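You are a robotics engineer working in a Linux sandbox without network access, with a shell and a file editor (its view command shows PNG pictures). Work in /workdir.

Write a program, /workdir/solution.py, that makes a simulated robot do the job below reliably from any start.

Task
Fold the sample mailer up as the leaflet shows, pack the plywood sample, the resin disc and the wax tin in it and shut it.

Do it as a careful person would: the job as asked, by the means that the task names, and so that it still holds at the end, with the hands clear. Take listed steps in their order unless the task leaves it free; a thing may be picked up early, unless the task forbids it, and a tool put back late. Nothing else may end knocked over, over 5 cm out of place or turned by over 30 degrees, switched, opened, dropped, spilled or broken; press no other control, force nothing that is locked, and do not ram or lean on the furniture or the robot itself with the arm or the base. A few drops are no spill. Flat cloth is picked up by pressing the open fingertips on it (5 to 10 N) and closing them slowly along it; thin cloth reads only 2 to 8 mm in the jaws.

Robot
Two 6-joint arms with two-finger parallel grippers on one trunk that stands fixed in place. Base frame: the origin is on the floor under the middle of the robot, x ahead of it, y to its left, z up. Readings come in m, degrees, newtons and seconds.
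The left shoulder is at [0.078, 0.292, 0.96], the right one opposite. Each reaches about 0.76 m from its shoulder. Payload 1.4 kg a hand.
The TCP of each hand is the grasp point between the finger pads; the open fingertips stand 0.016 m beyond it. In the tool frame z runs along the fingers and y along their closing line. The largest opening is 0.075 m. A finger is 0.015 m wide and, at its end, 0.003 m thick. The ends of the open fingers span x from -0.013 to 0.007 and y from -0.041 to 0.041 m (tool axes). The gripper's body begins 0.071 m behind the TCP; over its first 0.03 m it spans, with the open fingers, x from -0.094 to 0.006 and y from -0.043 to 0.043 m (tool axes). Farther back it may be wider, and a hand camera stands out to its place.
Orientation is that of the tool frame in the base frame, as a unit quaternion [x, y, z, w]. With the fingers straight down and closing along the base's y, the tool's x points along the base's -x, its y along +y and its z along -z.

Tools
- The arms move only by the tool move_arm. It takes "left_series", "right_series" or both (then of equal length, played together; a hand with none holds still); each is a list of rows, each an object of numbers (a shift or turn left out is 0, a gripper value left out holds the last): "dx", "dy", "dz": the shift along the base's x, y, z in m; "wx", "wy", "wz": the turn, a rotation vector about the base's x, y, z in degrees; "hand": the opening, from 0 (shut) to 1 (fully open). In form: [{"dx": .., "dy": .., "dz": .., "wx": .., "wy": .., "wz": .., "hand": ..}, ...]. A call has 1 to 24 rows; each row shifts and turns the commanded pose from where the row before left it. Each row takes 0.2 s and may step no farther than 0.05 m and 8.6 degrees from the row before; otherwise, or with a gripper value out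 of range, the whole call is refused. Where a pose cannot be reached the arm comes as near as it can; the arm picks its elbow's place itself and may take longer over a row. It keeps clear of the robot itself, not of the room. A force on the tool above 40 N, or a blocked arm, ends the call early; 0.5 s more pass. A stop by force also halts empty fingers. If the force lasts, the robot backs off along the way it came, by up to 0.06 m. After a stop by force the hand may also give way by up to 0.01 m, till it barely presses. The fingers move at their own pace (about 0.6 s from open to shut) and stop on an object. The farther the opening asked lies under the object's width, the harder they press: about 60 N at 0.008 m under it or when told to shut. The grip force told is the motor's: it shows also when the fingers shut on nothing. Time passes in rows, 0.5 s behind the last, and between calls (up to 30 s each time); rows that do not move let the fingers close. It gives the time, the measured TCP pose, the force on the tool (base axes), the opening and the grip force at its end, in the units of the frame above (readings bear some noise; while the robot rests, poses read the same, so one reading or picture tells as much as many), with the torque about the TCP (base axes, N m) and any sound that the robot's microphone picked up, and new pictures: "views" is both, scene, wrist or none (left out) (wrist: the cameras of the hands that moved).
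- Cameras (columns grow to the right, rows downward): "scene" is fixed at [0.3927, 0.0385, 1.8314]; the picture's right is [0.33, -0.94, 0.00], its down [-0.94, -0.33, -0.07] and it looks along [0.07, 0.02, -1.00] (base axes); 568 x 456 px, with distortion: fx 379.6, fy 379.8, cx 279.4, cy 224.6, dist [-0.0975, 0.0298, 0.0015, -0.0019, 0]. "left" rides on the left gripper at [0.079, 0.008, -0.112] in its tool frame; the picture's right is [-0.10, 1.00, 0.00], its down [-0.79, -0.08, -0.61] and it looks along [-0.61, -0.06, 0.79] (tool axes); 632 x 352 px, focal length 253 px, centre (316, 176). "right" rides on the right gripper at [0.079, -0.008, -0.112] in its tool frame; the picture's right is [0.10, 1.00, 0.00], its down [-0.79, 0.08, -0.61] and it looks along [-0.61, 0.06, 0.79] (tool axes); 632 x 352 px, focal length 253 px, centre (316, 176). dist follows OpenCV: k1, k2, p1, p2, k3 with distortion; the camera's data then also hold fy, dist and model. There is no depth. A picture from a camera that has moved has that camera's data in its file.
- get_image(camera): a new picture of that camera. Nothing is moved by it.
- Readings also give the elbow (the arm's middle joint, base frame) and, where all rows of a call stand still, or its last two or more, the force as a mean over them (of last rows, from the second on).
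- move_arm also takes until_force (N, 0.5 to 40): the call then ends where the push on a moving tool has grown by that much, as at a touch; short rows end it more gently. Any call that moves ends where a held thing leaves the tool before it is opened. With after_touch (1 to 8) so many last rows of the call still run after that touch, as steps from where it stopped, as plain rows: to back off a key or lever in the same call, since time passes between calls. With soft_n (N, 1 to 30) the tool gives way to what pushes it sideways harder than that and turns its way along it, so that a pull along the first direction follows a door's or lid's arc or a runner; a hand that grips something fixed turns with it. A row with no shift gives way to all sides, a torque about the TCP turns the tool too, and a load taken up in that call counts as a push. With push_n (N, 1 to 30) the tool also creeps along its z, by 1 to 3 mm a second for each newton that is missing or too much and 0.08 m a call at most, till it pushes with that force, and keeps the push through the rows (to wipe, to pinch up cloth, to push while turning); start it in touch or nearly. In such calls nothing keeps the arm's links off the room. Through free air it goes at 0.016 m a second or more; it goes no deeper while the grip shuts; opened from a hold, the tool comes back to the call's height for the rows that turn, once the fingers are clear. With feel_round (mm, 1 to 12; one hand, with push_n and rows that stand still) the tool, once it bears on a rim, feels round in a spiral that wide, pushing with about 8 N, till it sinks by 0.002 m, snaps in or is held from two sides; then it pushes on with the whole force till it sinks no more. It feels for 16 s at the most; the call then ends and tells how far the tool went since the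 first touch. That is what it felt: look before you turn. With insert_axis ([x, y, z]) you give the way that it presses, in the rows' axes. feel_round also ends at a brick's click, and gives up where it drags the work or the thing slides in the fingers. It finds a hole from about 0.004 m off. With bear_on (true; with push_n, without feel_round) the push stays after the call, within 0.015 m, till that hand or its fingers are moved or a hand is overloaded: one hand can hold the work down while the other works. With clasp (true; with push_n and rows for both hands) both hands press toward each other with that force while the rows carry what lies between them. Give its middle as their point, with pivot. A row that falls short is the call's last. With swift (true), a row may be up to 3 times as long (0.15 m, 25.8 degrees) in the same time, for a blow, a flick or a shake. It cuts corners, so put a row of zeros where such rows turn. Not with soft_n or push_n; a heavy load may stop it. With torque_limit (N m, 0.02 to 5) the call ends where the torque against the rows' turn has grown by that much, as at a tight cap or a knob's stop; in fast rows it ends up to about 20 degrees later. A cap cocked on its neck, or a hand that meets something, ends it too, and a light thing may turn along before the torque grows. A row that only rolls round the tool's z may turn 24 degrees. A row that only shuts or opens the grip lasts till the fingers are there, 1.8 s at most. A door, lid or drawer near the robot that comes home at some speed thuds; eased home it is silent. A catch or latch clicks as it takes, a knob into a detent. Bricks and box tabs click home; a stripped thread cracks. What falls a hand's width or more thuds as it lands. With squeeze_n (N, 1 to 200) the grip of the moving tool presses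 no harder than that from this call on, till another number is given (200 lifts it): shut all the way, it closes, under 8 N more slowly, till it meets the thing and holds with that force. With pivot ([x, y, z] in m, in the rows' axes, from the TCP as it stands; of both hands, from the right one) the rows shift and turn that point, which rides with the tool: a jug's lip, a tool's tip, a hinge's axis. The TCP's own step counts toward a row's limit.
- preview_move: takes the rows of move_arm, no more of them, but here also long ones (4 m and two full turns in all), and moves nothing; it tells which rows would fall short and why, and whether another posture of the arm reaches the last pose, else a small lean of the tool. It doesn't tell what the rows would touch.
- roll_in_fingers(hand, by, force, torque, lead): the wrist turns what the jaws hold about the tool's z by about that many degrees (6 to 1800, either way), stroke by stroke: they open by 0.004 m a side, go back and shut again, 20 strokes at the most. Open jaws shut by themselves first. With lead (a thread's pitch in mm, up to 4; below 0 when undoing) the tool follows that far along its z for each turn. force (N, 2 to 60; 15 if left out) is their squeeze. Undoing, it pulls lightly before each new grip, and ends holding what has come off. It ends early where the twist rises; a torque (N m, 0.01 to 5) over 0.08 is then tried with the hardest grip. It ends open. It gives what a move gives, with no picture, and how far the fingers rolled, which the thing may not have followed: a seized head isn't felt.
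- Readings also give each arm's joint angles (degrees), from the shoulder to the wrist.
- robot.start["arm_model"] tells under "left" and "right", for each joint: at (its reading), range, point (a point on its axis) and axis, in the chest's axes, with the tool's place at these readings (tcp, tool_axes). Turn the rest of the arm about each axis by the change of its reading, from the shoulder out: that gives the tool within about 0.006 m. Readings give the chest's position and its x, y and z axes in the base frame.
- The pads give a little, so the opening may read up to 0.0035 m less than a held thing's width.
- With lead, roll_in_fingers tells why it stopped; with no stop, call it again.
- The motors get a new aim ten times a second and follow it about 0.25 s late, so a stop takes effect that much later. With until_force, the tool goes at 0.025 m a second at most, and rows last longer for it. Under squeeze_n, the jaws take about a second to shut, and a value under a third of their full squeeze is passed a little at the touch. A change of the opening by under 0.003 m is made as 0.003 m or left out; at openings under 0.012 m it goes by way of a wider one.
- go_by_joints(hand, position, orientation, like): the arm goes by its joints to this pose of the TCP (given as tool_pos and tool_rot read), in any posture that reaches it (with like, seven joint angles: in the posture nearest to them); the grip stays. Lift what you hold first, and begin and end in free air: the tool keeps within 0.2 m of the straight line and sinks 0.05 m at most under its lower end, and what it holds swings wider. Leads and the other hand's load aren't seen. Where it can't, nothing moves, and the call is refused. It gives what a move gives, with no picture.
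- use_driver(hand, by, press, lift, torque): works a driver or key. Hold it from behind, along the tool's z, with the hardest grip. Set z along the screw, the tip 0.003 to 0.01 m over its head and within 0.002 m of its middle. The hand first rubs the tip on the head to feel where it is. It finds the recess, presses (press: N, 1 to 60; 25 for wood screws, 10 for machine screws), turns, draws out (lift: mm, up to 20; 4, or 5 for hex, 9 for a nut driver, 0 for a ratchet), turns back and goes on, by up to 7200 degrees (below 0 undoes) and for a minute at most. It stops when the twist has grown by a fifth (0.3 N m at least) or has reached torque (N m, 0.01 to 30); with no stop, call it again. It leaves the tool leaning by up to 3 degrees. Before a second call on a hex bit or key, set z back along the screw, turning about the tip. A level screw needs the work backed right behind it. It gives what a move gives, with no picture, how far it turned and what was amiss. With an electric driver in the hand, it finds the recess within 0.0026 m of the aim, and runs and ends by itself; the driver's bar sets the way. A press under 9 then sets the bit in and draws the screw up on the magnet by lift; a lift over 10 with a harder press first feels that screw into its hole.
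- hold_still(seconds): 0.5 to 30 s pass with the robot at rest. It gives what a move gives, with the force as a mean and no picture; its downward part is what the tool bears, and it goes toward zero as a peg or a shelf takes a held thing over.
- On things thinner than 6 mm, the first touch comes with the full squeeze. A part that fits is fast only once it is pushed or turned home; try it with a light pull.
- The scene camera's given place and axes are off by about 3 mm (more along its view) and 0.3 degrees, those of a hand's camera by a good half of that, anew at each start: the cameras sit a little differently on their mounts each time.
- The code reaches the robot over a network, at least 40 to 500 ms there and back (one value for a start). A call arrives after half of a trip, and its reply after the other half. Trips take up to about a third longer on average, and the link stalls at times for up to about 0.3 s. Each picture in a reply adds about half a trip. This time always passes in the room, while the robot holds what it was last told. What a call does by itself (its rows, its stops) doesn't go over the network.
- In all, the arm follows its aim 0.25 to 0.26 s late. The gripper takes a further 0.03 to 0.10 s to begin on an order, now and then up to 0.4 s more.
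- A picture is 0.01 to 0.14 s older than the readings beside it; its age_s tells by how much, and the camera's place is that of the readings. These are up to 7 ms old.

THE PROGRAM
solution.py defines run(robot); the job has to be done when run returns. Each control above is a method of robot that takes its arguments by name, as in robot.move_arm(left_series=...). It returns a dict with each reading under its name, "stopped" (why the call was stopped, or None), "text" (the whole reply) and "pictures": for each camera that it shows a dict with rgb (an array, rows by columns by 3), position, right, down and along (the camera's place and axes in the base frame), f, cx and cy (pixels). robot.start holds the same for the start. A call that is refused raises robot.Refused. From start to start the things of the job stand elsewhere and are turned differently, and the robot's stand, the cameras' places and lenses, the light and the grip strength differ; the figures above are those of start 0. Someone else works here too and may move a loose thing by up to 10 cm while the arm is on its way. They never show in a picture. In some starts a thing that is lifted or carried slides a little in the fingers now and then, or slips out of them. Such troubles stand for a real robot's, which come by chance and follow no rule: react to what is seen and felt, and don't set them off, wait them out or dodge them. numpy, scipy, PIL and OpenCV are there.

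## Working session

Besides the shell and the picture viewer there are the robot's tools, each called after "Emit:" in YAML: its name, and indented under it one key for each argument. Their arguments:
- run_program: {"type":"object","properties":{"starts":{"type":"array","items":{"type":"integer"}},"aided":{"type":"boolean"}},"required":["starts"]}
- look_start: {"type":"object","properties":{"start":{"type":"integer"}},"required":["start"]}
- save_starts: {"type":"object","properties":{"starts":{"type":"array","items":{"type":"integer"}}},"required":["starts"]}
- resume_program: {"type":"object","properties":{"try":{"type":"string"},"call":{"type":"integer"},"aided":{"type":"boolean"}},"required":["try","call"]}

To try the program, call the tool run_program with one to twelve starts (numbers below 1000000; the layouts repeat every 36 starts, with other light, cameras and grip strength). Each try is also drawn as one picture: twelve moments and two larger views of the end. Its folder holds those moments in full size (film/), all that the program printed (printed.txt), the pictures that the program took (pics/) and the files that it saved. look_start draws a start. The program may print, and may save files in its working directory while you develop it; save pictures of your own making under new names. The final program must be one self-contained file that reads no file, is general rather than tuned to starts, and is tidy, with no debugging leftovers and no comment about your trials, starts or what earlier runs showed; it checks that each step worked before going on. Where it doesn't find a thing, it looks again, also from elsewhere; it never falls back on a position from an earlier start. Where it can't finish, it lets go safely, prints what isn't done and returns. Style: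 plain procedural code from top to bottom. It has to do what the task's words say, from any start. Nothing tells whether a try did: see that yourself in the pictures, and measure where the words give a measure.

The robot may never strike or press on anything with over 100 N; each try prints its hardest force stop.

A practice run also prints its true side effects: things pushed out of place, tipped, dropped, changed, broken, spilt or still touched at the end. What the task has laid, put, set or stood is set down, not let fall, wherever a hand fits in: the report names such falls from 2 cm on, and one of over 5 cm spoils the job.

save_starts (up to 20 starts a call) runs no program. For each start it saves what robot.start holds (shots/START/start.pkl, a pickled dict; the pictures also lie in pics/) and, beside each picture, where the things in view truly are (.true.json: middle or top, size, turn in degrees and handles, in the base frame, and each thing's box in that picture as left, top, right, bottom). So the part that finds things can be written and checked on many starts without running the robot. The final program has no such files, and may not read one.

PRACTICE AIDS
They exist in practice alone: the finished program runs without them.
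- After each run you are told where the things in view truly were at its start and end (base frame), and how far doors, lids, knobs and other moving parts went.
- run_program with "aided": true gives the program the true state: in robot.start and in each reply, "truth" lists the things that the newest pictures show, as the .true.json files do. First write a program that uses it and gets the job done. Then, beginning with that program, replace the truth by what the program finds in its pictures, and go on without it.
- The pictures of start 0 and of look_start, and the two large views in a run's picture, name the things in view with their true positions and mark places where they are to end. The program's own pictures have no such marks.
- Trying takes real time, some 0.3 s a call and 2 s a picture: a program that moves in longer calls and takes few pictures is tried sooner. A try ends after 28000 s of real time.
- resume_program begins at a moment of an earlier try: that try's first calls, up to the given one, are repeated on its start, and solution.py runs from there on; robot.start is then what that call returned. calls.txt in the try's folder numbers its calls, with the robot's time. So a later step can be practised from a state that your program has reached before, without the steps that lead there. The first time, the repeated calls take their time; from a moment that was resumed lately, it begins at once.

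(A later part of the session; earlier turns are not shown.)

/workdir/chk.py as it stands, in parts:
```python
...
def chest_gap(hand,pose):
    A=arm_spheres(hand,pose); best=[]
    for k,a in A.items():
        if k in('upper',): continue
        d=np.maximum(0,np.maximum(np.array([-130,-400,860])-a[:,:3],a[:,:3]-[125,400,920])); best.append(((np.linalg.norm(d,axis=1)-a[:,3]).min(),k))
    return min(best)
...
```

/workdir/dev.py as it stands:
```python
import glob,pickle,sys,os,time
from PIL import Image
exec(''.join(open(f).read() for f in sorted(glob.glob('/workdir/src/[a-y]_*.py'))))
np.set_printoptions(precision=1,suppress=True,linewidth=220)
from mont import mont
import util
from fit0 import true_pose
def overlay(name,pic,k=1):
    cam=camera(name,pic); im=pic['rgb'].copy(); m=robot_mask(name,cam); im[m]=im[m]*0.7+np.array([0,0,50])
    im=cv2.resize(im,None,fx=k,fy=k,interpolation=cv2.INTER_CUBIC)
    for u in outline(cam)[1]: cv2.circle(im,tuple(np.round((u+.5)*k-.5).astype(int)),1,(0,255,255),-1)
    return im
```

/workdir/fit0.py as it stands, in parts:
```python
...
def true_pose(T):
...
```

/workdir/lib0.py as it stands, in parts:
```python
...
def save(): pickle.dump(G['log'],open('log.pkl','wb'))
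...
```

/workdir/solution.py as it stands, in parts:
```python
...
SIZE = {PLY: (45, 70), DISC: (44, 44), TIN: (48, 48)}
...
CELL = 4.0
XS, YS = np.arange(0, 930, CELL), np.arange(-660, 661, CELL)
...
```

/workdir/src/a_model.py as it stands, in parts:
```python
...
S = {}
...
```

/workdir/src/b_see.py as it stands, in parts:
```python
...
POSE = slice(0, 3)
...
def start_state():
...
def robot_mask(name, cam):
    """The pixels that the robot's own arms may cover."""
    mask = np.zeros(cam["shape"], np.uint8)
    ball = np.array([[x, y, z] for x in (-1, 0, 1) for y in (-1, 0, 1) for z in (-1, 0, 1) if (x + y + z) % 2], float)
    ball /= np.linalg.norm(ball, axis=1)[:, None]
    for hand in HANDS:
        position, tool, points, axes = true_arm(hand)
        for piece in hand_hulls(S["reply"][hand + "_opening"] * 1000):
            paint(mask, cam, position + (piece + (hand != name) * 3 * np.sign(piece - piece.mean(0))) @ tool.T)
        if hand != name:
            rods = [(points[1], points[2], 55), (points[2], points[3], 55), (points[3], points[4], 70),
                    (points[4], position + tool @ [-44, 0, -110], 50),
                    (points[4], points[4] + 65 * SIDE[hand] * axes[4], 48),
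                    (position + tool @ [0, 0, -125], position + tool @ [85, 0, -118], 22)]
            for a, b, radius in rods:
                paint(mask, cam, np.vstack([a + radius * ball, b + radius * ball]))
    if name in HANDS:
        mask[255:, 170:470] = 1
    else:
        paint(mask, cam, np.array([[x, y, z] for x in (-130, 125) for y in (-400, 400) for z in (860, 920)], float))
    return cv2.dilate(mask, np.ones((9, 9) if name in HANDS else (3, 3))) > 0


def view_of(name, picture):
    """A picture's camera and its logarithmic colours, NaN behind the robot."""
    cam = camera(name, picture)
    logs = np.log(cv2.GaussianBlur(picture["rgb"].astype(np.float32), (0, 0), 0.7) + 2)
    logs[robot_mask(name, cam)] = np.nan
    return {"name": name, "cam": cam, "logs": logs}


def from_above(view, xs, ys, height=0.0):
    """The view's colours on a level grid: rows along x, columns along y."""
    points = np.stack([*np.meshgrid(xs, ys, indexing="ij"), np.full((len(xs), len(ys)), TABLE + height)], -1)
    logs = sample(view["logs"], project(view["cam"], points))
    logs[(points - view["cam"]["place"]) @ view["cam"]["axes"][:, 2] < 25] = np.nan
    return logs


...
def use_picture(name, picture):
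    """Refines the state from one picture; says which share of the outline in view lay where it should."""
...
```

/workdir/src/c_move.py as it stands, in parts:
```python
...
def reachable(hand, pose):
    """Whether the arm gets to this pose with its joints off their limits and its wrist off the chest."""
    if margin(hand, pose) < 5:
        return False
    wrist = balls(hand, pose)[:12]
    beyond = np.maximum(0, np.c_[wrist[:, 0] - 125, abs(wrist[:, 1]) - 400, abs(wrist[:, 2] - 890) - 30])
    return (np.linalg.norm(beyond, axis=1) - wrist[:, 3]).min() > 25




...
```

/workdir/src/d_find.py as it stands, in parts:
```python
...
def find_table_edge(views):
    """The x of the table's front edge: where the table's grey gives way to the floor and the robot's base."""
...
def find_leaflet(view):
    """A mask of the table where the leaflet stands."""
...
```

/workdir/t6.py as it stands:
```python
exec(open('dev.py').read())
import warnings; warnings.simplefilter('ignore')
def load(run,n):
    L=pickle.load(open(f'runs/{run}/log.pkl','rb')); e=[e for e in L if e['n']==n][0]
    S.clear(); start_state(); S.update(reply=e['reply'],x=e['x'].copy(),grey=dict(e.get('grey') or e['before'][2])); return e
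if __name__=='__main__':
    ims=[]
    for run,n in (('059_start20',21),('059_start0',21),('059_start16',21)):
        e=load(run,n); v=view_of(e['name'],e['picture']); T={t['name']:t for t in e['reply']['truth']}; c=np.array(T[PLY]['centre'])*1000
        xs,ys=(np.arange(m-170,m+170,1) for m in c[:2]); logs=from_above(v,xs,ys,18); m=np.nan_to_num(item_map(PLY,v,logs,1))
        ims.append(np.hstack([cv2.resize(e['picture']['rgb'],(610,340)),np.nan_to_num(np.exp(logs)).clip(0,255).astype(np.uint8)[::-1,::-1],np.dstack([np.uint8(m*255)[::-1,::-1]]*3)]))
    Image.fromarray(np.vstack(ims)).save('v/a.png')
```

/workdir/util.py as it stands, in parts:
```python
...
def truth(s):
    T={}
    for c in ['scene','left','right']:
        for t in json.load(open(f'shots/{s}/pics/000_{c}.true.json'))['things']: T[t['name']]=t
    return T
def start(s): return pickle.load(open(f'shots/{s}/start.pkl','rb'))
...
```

View /workdir/v/a.png

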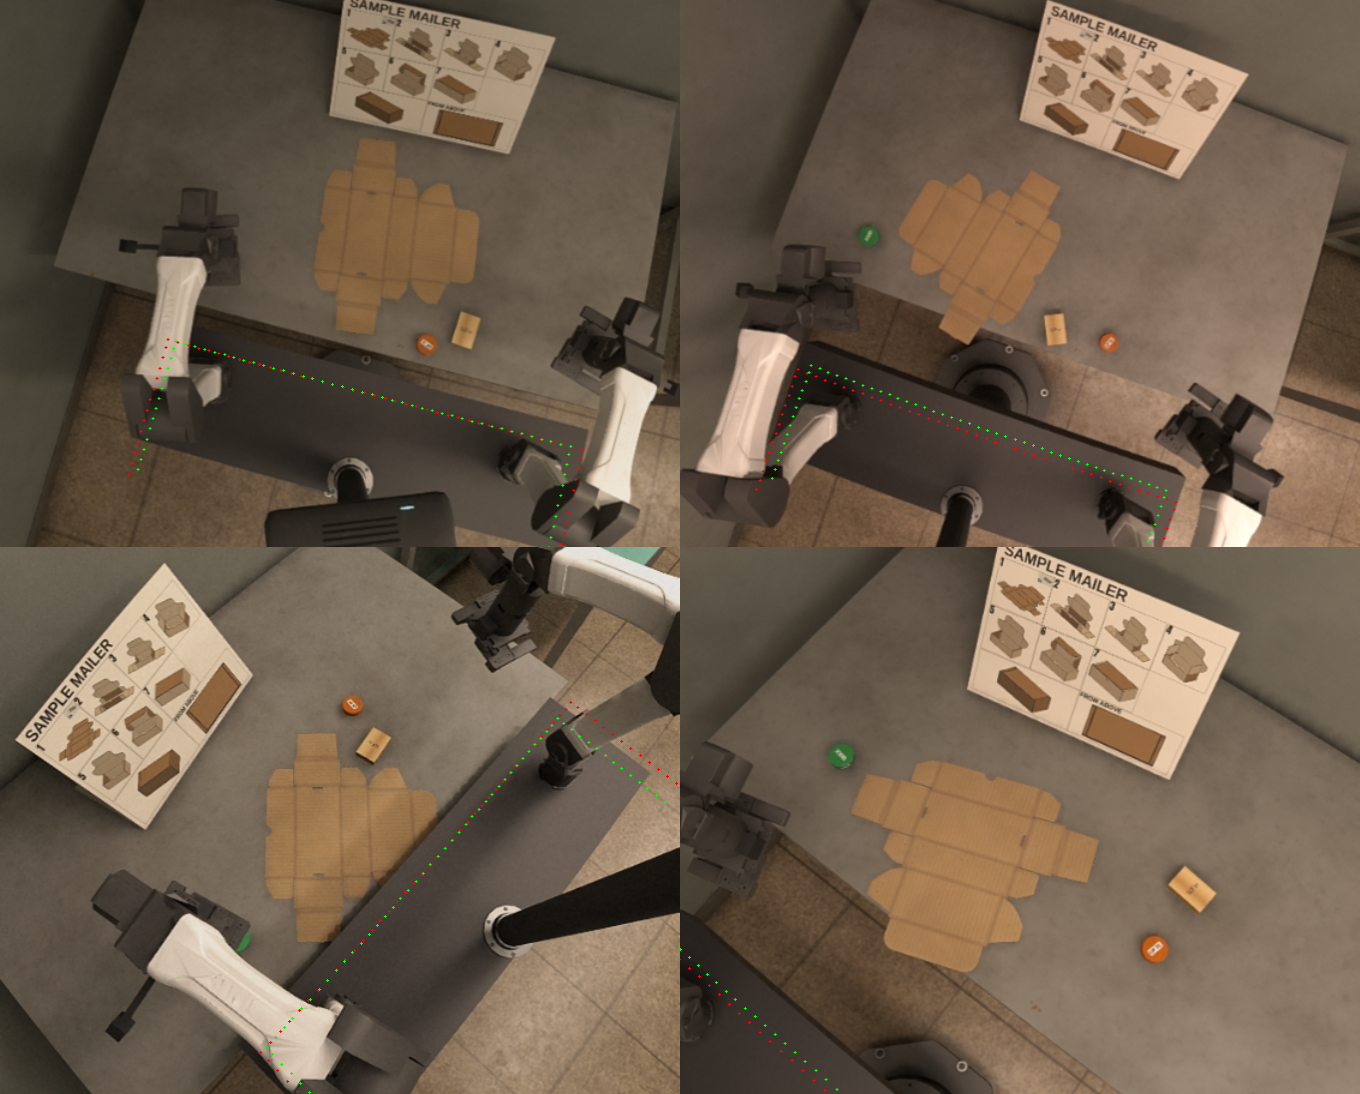

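```bash
cd /workdir && sed -i 's/for x in (-130, 125) for y in (-400, 400) for z in (860, 920)/for x in (-130, 168) for y in (-400, 400) for z in (850, 920)/' src/b_see.py && sed -i 's/wrist\[:, 0\] - 125, abs(wrist\[:, 1\]) - 400, abs(wrist\[:, 2\] - 890) - 30/wrist[:, 0] - 168, abs(wrist[:, 1]) - 400, abs(wrist[:, 2] - 885) - 35/' src/c_move.py && sed -i 's/\[-130,-400,860\]/[-130,-400,850]/; s/\[125,400,920\]/[168,400,920]/' chk.py && cat > t8.py <<'E'
exec(open('t6.py').read().split("if __name__")[0])
ims=[]
for s in range(36):
    st=util.start(s); T=util.truth(s); S.clear(); start_state(); S.update(reply=st); c,yaw=true_pose(T); S['x'][POSE]=[*c*1000,yaw]
    pic=st['pictures']['scene']; use_picture('scene',pic); v=view_of('scene',pic); L=find_leaflet(v); e=find_table_edge([v])
    foot=lambda a,b: int(XS[L[:,(YS>=a)&(YS<=b)].any(1)].min(initial=999))
    print(s,'edge',e,'foot all/mid/right/left',foot(-600,600),foot(-90,90),foot(-150,30),foot(-30,150),'blank',np.round(c*1000),round(yaw),[np.round(np.array(T[n]['centre'][:2])*1000).astype(int).tolist() for n in SIZE])
    im=np.nan_to_num(np.exp(from_above(v,XS,YS))).clip(0,255).astype(np.uint8); im[L>0,2]//=2; im[int(e/CELL)]=255,0,0
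    ims.append(cv2.resize(im[::-1,::-1],None,fx=.7,fy=.7))
Image.fromarray(np.vstack([np.hstack(ims[i:i+6]) for i in range(0,36,6)])).save('v/a.png')
E
python3 t8.py
```

```text
0 edge 202.0 foot all/mid/right/left 816 820 816 820 blank [485. 105.] -11 [[366, -74], [378, -205], [426, 418]]
1 edge 262.0 foot all/mid/right/left 664 672 664 680 blank [420.  87.] -91 [[500, -90], [323, -116], [495, 360]]
2 edge 250.0 foot all/mid/right/left 664 664 664 672 blank [434.  43.] 145 [[482, -216], [543, -298], [396, 320]]
3 edge 130.0 foot all/mid/right/left 624 640 644 632 blank [315. 242.] -143 [[308, -160], [554, 16], [340, 456]]
4 edge 212.0 foot all/mid/right/left 668 708 720 692 blank [355. 135.] -102 [[463, -236], [385, -92], [328, 432]]
5 edge 304.0 foot all/mid/right/left 716 728 740 720 blank [472. -44.] -69 [[647, -245], [371, -272], [526, 275]]
6 edge 260.0 foot all/mid/right/left 700 712 700 720 blank [434. 168.] -115 [[483, -231], [453, -59], [508, 465]]
7 edge 208.0 foot all/mid/right/left 652 656 652 660 blank [392. 149.] 164 [[346, -206], [506, -222], [302, 323]]
8 edge 304.0 foot all/mid/right/left 696 724 696 796 blank [445.  69.] 40 [[393, -259], [488, -186], [483, 430]]
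9 edge 310.0 foot all/mid/right/left 724 756 768 740 blank [448. 101.] -99 [[486, -219], [349, -80], [432, 445]]
10 edge 254.0 foot all/mid/right/left 768 772 768 776 blank [499. 103.] 24 [[321, -169], [443, -191], [509, 484]]
11 edge 178.0 foot all/mid/right/left 640 640 640 640 blank [270.  80.] -65 [[373, -242], [564, -9], [357, 343]]
12 edge 210.0 foot all/mid/right/left 544 644 632 660 blank [410.  75.] -158 [[284, -331], [325, -234], [298, 228]]
13 edge 258.0 foot all/mid/right/left 736 740 748 736 blank [384.  75.] -78 [[401, -325], [643, -57], [464, 295]]
14 edge 266.0 foot all/mid/right/left 680 684 680 688 blank [391.  31.] -15 [[258, -121], [347, -128], [319, 360]]
15 edge 208.0 foot all/mid/right/left 680 700 712 692 blank [393.  75.] -89 [[452, -227], [531, -104], [273, 337]]
16 edge 180.0 foot all/mid/right/left 660 684 692 676 blank [340.  67.] 134 [[381, -150], [481, -192], [302, 326]]
17 edge 302.0 foot all/mid/right/left 784 784 784 784 blank [541. 167.] 113 [[544, -222], [579, -127], [481, 420]]
18 edge 212.0 foot all/mid/right/left 676 692 676 744 blank [422.  82.] -45 [[304, -176], [402, -172], [310, 343]]
19 edge 254.0 foot all/mid/right/left 656 684 700 672 blank [374.  14.] -62 [[359, -231], [596, -116], [599, 298]]
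20 edge 204.0 foot all/mid/right/left 708 708 708 708 blank [457.  90.] -173 [[303, -169], [253, -94], [316, 389]]
21 edge 208.0 foot all/mid/right/left 616 616 616 636 blank [375. 155.] 88 [[468, -105], [535, -206], [272, 456]]
22 edge 252.0 foot all/mid/right/left 764 764 764 764 blank [457. 131.] -130 [[496, -246], [603, -153], [393, 393]]
23 edge 200.0 foot all/mid/right/left 620 656 640 668 blank [416.  91.] -86 [[376, -173], [436, -302], [250, 316]]
24 edge 260.0 foot all/mid/right/left 656 660 656 672 blank [365.  74.] -101 [[468, -169], [562, -133], [417, 427]]
25 edge 258.0 foot all/mid/right/left 772 772 772 776 blank [485.  85.] -124 [[451, -179], [324, -281], [370, 357]]
26 edge 210.0 foot all/mid/right/left 720 720 720 720 blank [431. 157.] -117 [[293, -169], [413, -153], [345, 452]]
27 edge 130.0 foot all/mid/right/left 592 596 596 596 blank [358.  69.] 104 [[393, -270], [278, -392], [223, 306]]
28 edge 214.0 foot all/mid/right/left 688 704 708 700 blank [559.  89.] 81 [[400, -311], [256, 12], [319, 415]]
29 edge 214.0 foot all/mid/right/left 680 680 680 680 blank [398. -69.] 20 [[451, -318], [558, -273], [326, 298]]
30 edge 206.0 foot all/mid/right/left 728 732 732 736 blank [362.  96.] -79 [[400, -255], [489, -114], [237, 300]]
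31 edge 256.0 foot all/mid/right/left 760 760 760 764 blank [402.  48.] -43 [[529, -174], [420, -160], [400, 371]]
32 edge 262.0 foot all/mid/right/left 720 752 764 740 blank [399. 161.] -78 [[448, -187], [569, -98], [544, 437]]
33 edge 208.0 foot all/mid/right/left 744 744 744 744 blank [399. 128.] -70 [[455, -244], [412, -139], [368, 415]]
34 edge 212.0 foot all/mid/right/left 664 672 664 680 blank [335. 129.] -105 [[350, -168], [458, -176], [410, 427]]
35 edge 354.0 foot all/mid/right/left 796 864 920 820 blank [571. 182.] 110 [[702, -190], [579, -193], [532, 460]]
```

View /workdir/v/a.png

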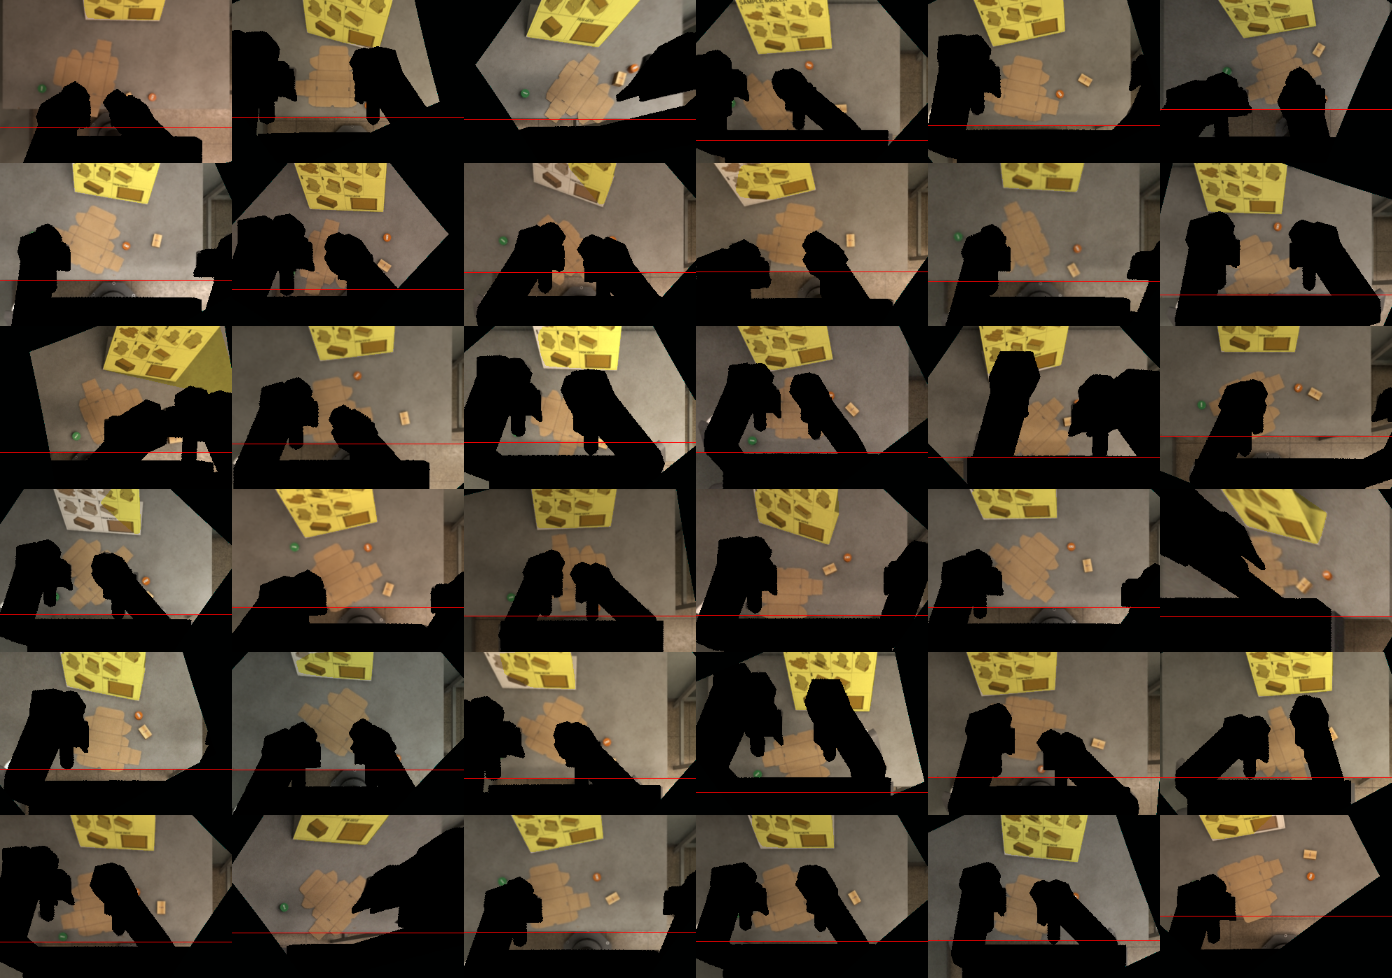

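```bash
cd /workdir && cat chk.py | sed -n 1,60p; cat opt.py | head -60
```

```text
# offline clearance checks
exec(open('/workdir/dev.py').read())
from scipy.spatial import cKDTree, ConvexHull
def hull_pts(P,step=5):
    out=[]
    for tri in ConvexHull(P,qhull_options='QJ').simplices:
        a,b,c=P[tri]; n=int(max(np.linalg.norm(a-b),np.linalg.norm(a-c),np.linalg.norm(b-c))/step)+1
        for i in range(n+1):
            for j in range(n+1-i): out.append(a+(b-a)*i/n+(c-a)*j/n)
    out=np.array(out); return out[np.unique(np.round(out/3),axis=0,return_index=True)[1]]
_HP={}
def hand_pts(op):
    op=round(op/3)*3
    if op not in _HP:
        H=hand_hulls(op); _HP[op]=(hull_pts(H[0],7),np.vstack([hull_pts(h,4) for h in H[1:]]))
    return _HP[op]
def line(a,b,r,n=10): return np.c_[np.linspace(a,b,n),np.full(n,r)]
def arm_spheres(hand,pose):
    p,t,op=pose; q=inverse(hand,p,t); _,_,J,AX=forward(hand,q); body,fing=hand_pts(op); s=SIDE[hand]
    L=lambda v:p+t@np.array(v,float)
    return {'finger':np.c_[p+fing@t.T,np.zeros(len(fing))],'body':np.c_[p+body@t.T,np.zeros(len(body))],
      'motor':line(L([-44,0,-125]),J[4],38),'cam':line(L([0,0,-130]),L([85,8*s,-120]),16),'yawmotor':line(J[4]+AX[4]*s*35,J[4]+AX[4]*s*64,33,4),'wrist':line(J[4],J[3],42),'fore':line(J[2],J[3],42,20),'upper':line(J[1],J[2],45,20)}
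def gap(A,B):
    if A[0,3]==0 and B[0,3]==0: return cKDTree(A[:,:3]).query(B[:,:3])[0].min()
    return cKDTree(A[:,:3]).query(B[:,:3])[0].min()-A[0,3]-B[0,3]
def hands_gap(pl,pr):
    A,B=arm_spheres('left',pl),arm_spheres('right',pr)
    return min((gap(a,b),ka,kb) for ka,a in A.items() for kb,b in B.items())
def chest_gap(hand,pose):
    A=arm_spheres(hand,pose); best=[]
    for k,a in A.items():
        if k in('upper',): continue
        d=np.maximum(0,np.maximum(np.array([-130,-400,850])-a[:,:3],a[:,:3]-[168,400,920])); best.append(((np.linalg.norm(d,axis=1)-a[:,3]).min(),k))
    return min(best)
def table_gap(hand,pose):
    return min(((a[:,2]-a[:,3]).min()-TABLE,k) for k,a in arm_spheres(hand,pose).items() if k!='finger')
def panel_gaps(hand,pose,angles,limit=10):
    r,o=mailer_frame(); F=panel_frames(angles); out={}
    A=arm_spheres(hand,pose)
    for n,(a,b) in F.items():
        poly=PANELS[n][3][:,:2]; e=np.roll(poly,-1,0)-poly; nn=np.c_[e[:,1],-e[:,0]]/np.linalg.norm(e,axis=1)[:,None]
        if n=='front': poly=poly[[0,-3,-2,-1]]; e=np.roll(poly,-1,0)-poly; nn=np.c_[e[:,1],-e[:,0]]/np.linalg.norm(e,axis=1)[:,None]
        for k,P in A.items():
            l=((P[:,:3]-o)@r-b)@a
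            d2=((l[:,None,:2]-poly)*nn).sum(2).max(1); dz=abs(l[:,2]-CARD/2)-CARD/2
            d=np.where((d2<0)&(dz<0),np.maximum(d2,dz),np.hypot(np.maximum(d2,0),np.maximum(dz,0)))-P[:,3]
            if d.min()<limit: out[n+'/'+k]=round(float(d.min()))
    return out
def place(x,y,yaw):
    start_state(); S['x'][POSE]=x,y,yaw
def report(tag,angles=None,**poses):
    txt=tag+': '
    for h,p in poses.items():
        q=inverse(h,p[0],p[1]); m=np.minimum(q-RANGE[:,0],RANGE[:,1]-q); c=chest_gap(h,p); t=table_gap(h,p)
        txt+=f"{h[0].upper()} m{m.min():.0f}(j{m.argmin()+1})"+(f" chest{c[0]:.0f}{c[1]}" if c[0]<60 else '')+(f" table{t[0]:.0f}{t[1]}" if t[0]<30 else '')+' '
        if angles is not None: txt+=str(panel_gaps(h,p,angles))+' '
    if len(poses)==2:
        g=hands_gap(poses['left'],poses['right']); txt+=f"hands {g[0]:.0f} {g[1]}-{g[2]}"
    print(txt)

# search of tool orientations: best(posefn, angles, ignore)
exec(open('/workdir/chk.py').read())
def sparse(op,_c={}):
    op=round(op/5)*5
    if op not in _c:
        H=hand_hulls(op); f=np.vstack([hull_pts(h,7) for h in H[1:]]); b=hull_pts(H[0],13)
        _c[op]=np.vstack([np.c_[f,np.zeros(len(f))],np.c_[b,np.zeros(len(b))],line(np.array([-44,0,-125.]),np.array([-44,0,-166.]),38,3),line(np.array([0,0,-130.]),np.array([85,-8,-120.]),16,6)])
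    return _c[op]
def gaps(pose,angles,ignore=()):
    r,o=mailer_frame(); P=sparse(pose[2]); W=((pose[0]+P[:,:3]@pose[1].T)-o)@r; out={}
    for n,(a,b) in panel_frames(angles).items():
        if n in ignore: continue
        poly=PANELS[n][3][:,:2]
        if n=='front': poly=poly[[0,-3,-2,-1]]
        e=np.roll(poly,-1,0)-poly; nn=np.c_[e[:,1],-e[:,0]]/np.linalg.norm(e,axis=1)[:,None]
        l=(W-b)@a; d2=((l[:,None,:2]-poly)*nn).sum(2).max(1); dz=abs(l[:,2]-CARD/2)-CARD/2
        out[n]=(np.hypot(np.maximum(d2,0),np.maximum(dz,0))-P[:,3]).min()
    return out
def contact(pose,angles,panel):
    """flat coordinates of the nearest finger point on the panel"""
    r,o=mailer_frame(); W=((pose[0]+finger_skin(pose[2])@pose[1].T)-o)@r; a,b=panel_frames(angles)[panel]; l=(W-b)@a
    poly=cv2.convexHull(PANELS[panel][3][:,:2].astype(np.float32))[:,0]; e=np.roll(poly,-1,0)-poly; nn=np.c_[e[:,1],-e[:,0]]/np.linalg.norm(e,axis=1)[:,None]
    d2=((l[:,None,:2]-poly)*nn).sum(2).max(1); dz=abs(l[:,2]-CARD/2)-CARD/2
    return l[np.hypot(np.maximum(d2,0),np.maximum(dz,0)).argmin(),:2]
def margins(posefn,tool,places=((400,0,-90),(325,0,-90))):
    m=99
    for p in places:
        S['x'][POSE]=p; P=posefn(tool); m=min(m,margin('right',P)); 
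        if not reachable('right',P): m=min(m,0)
    return m
```

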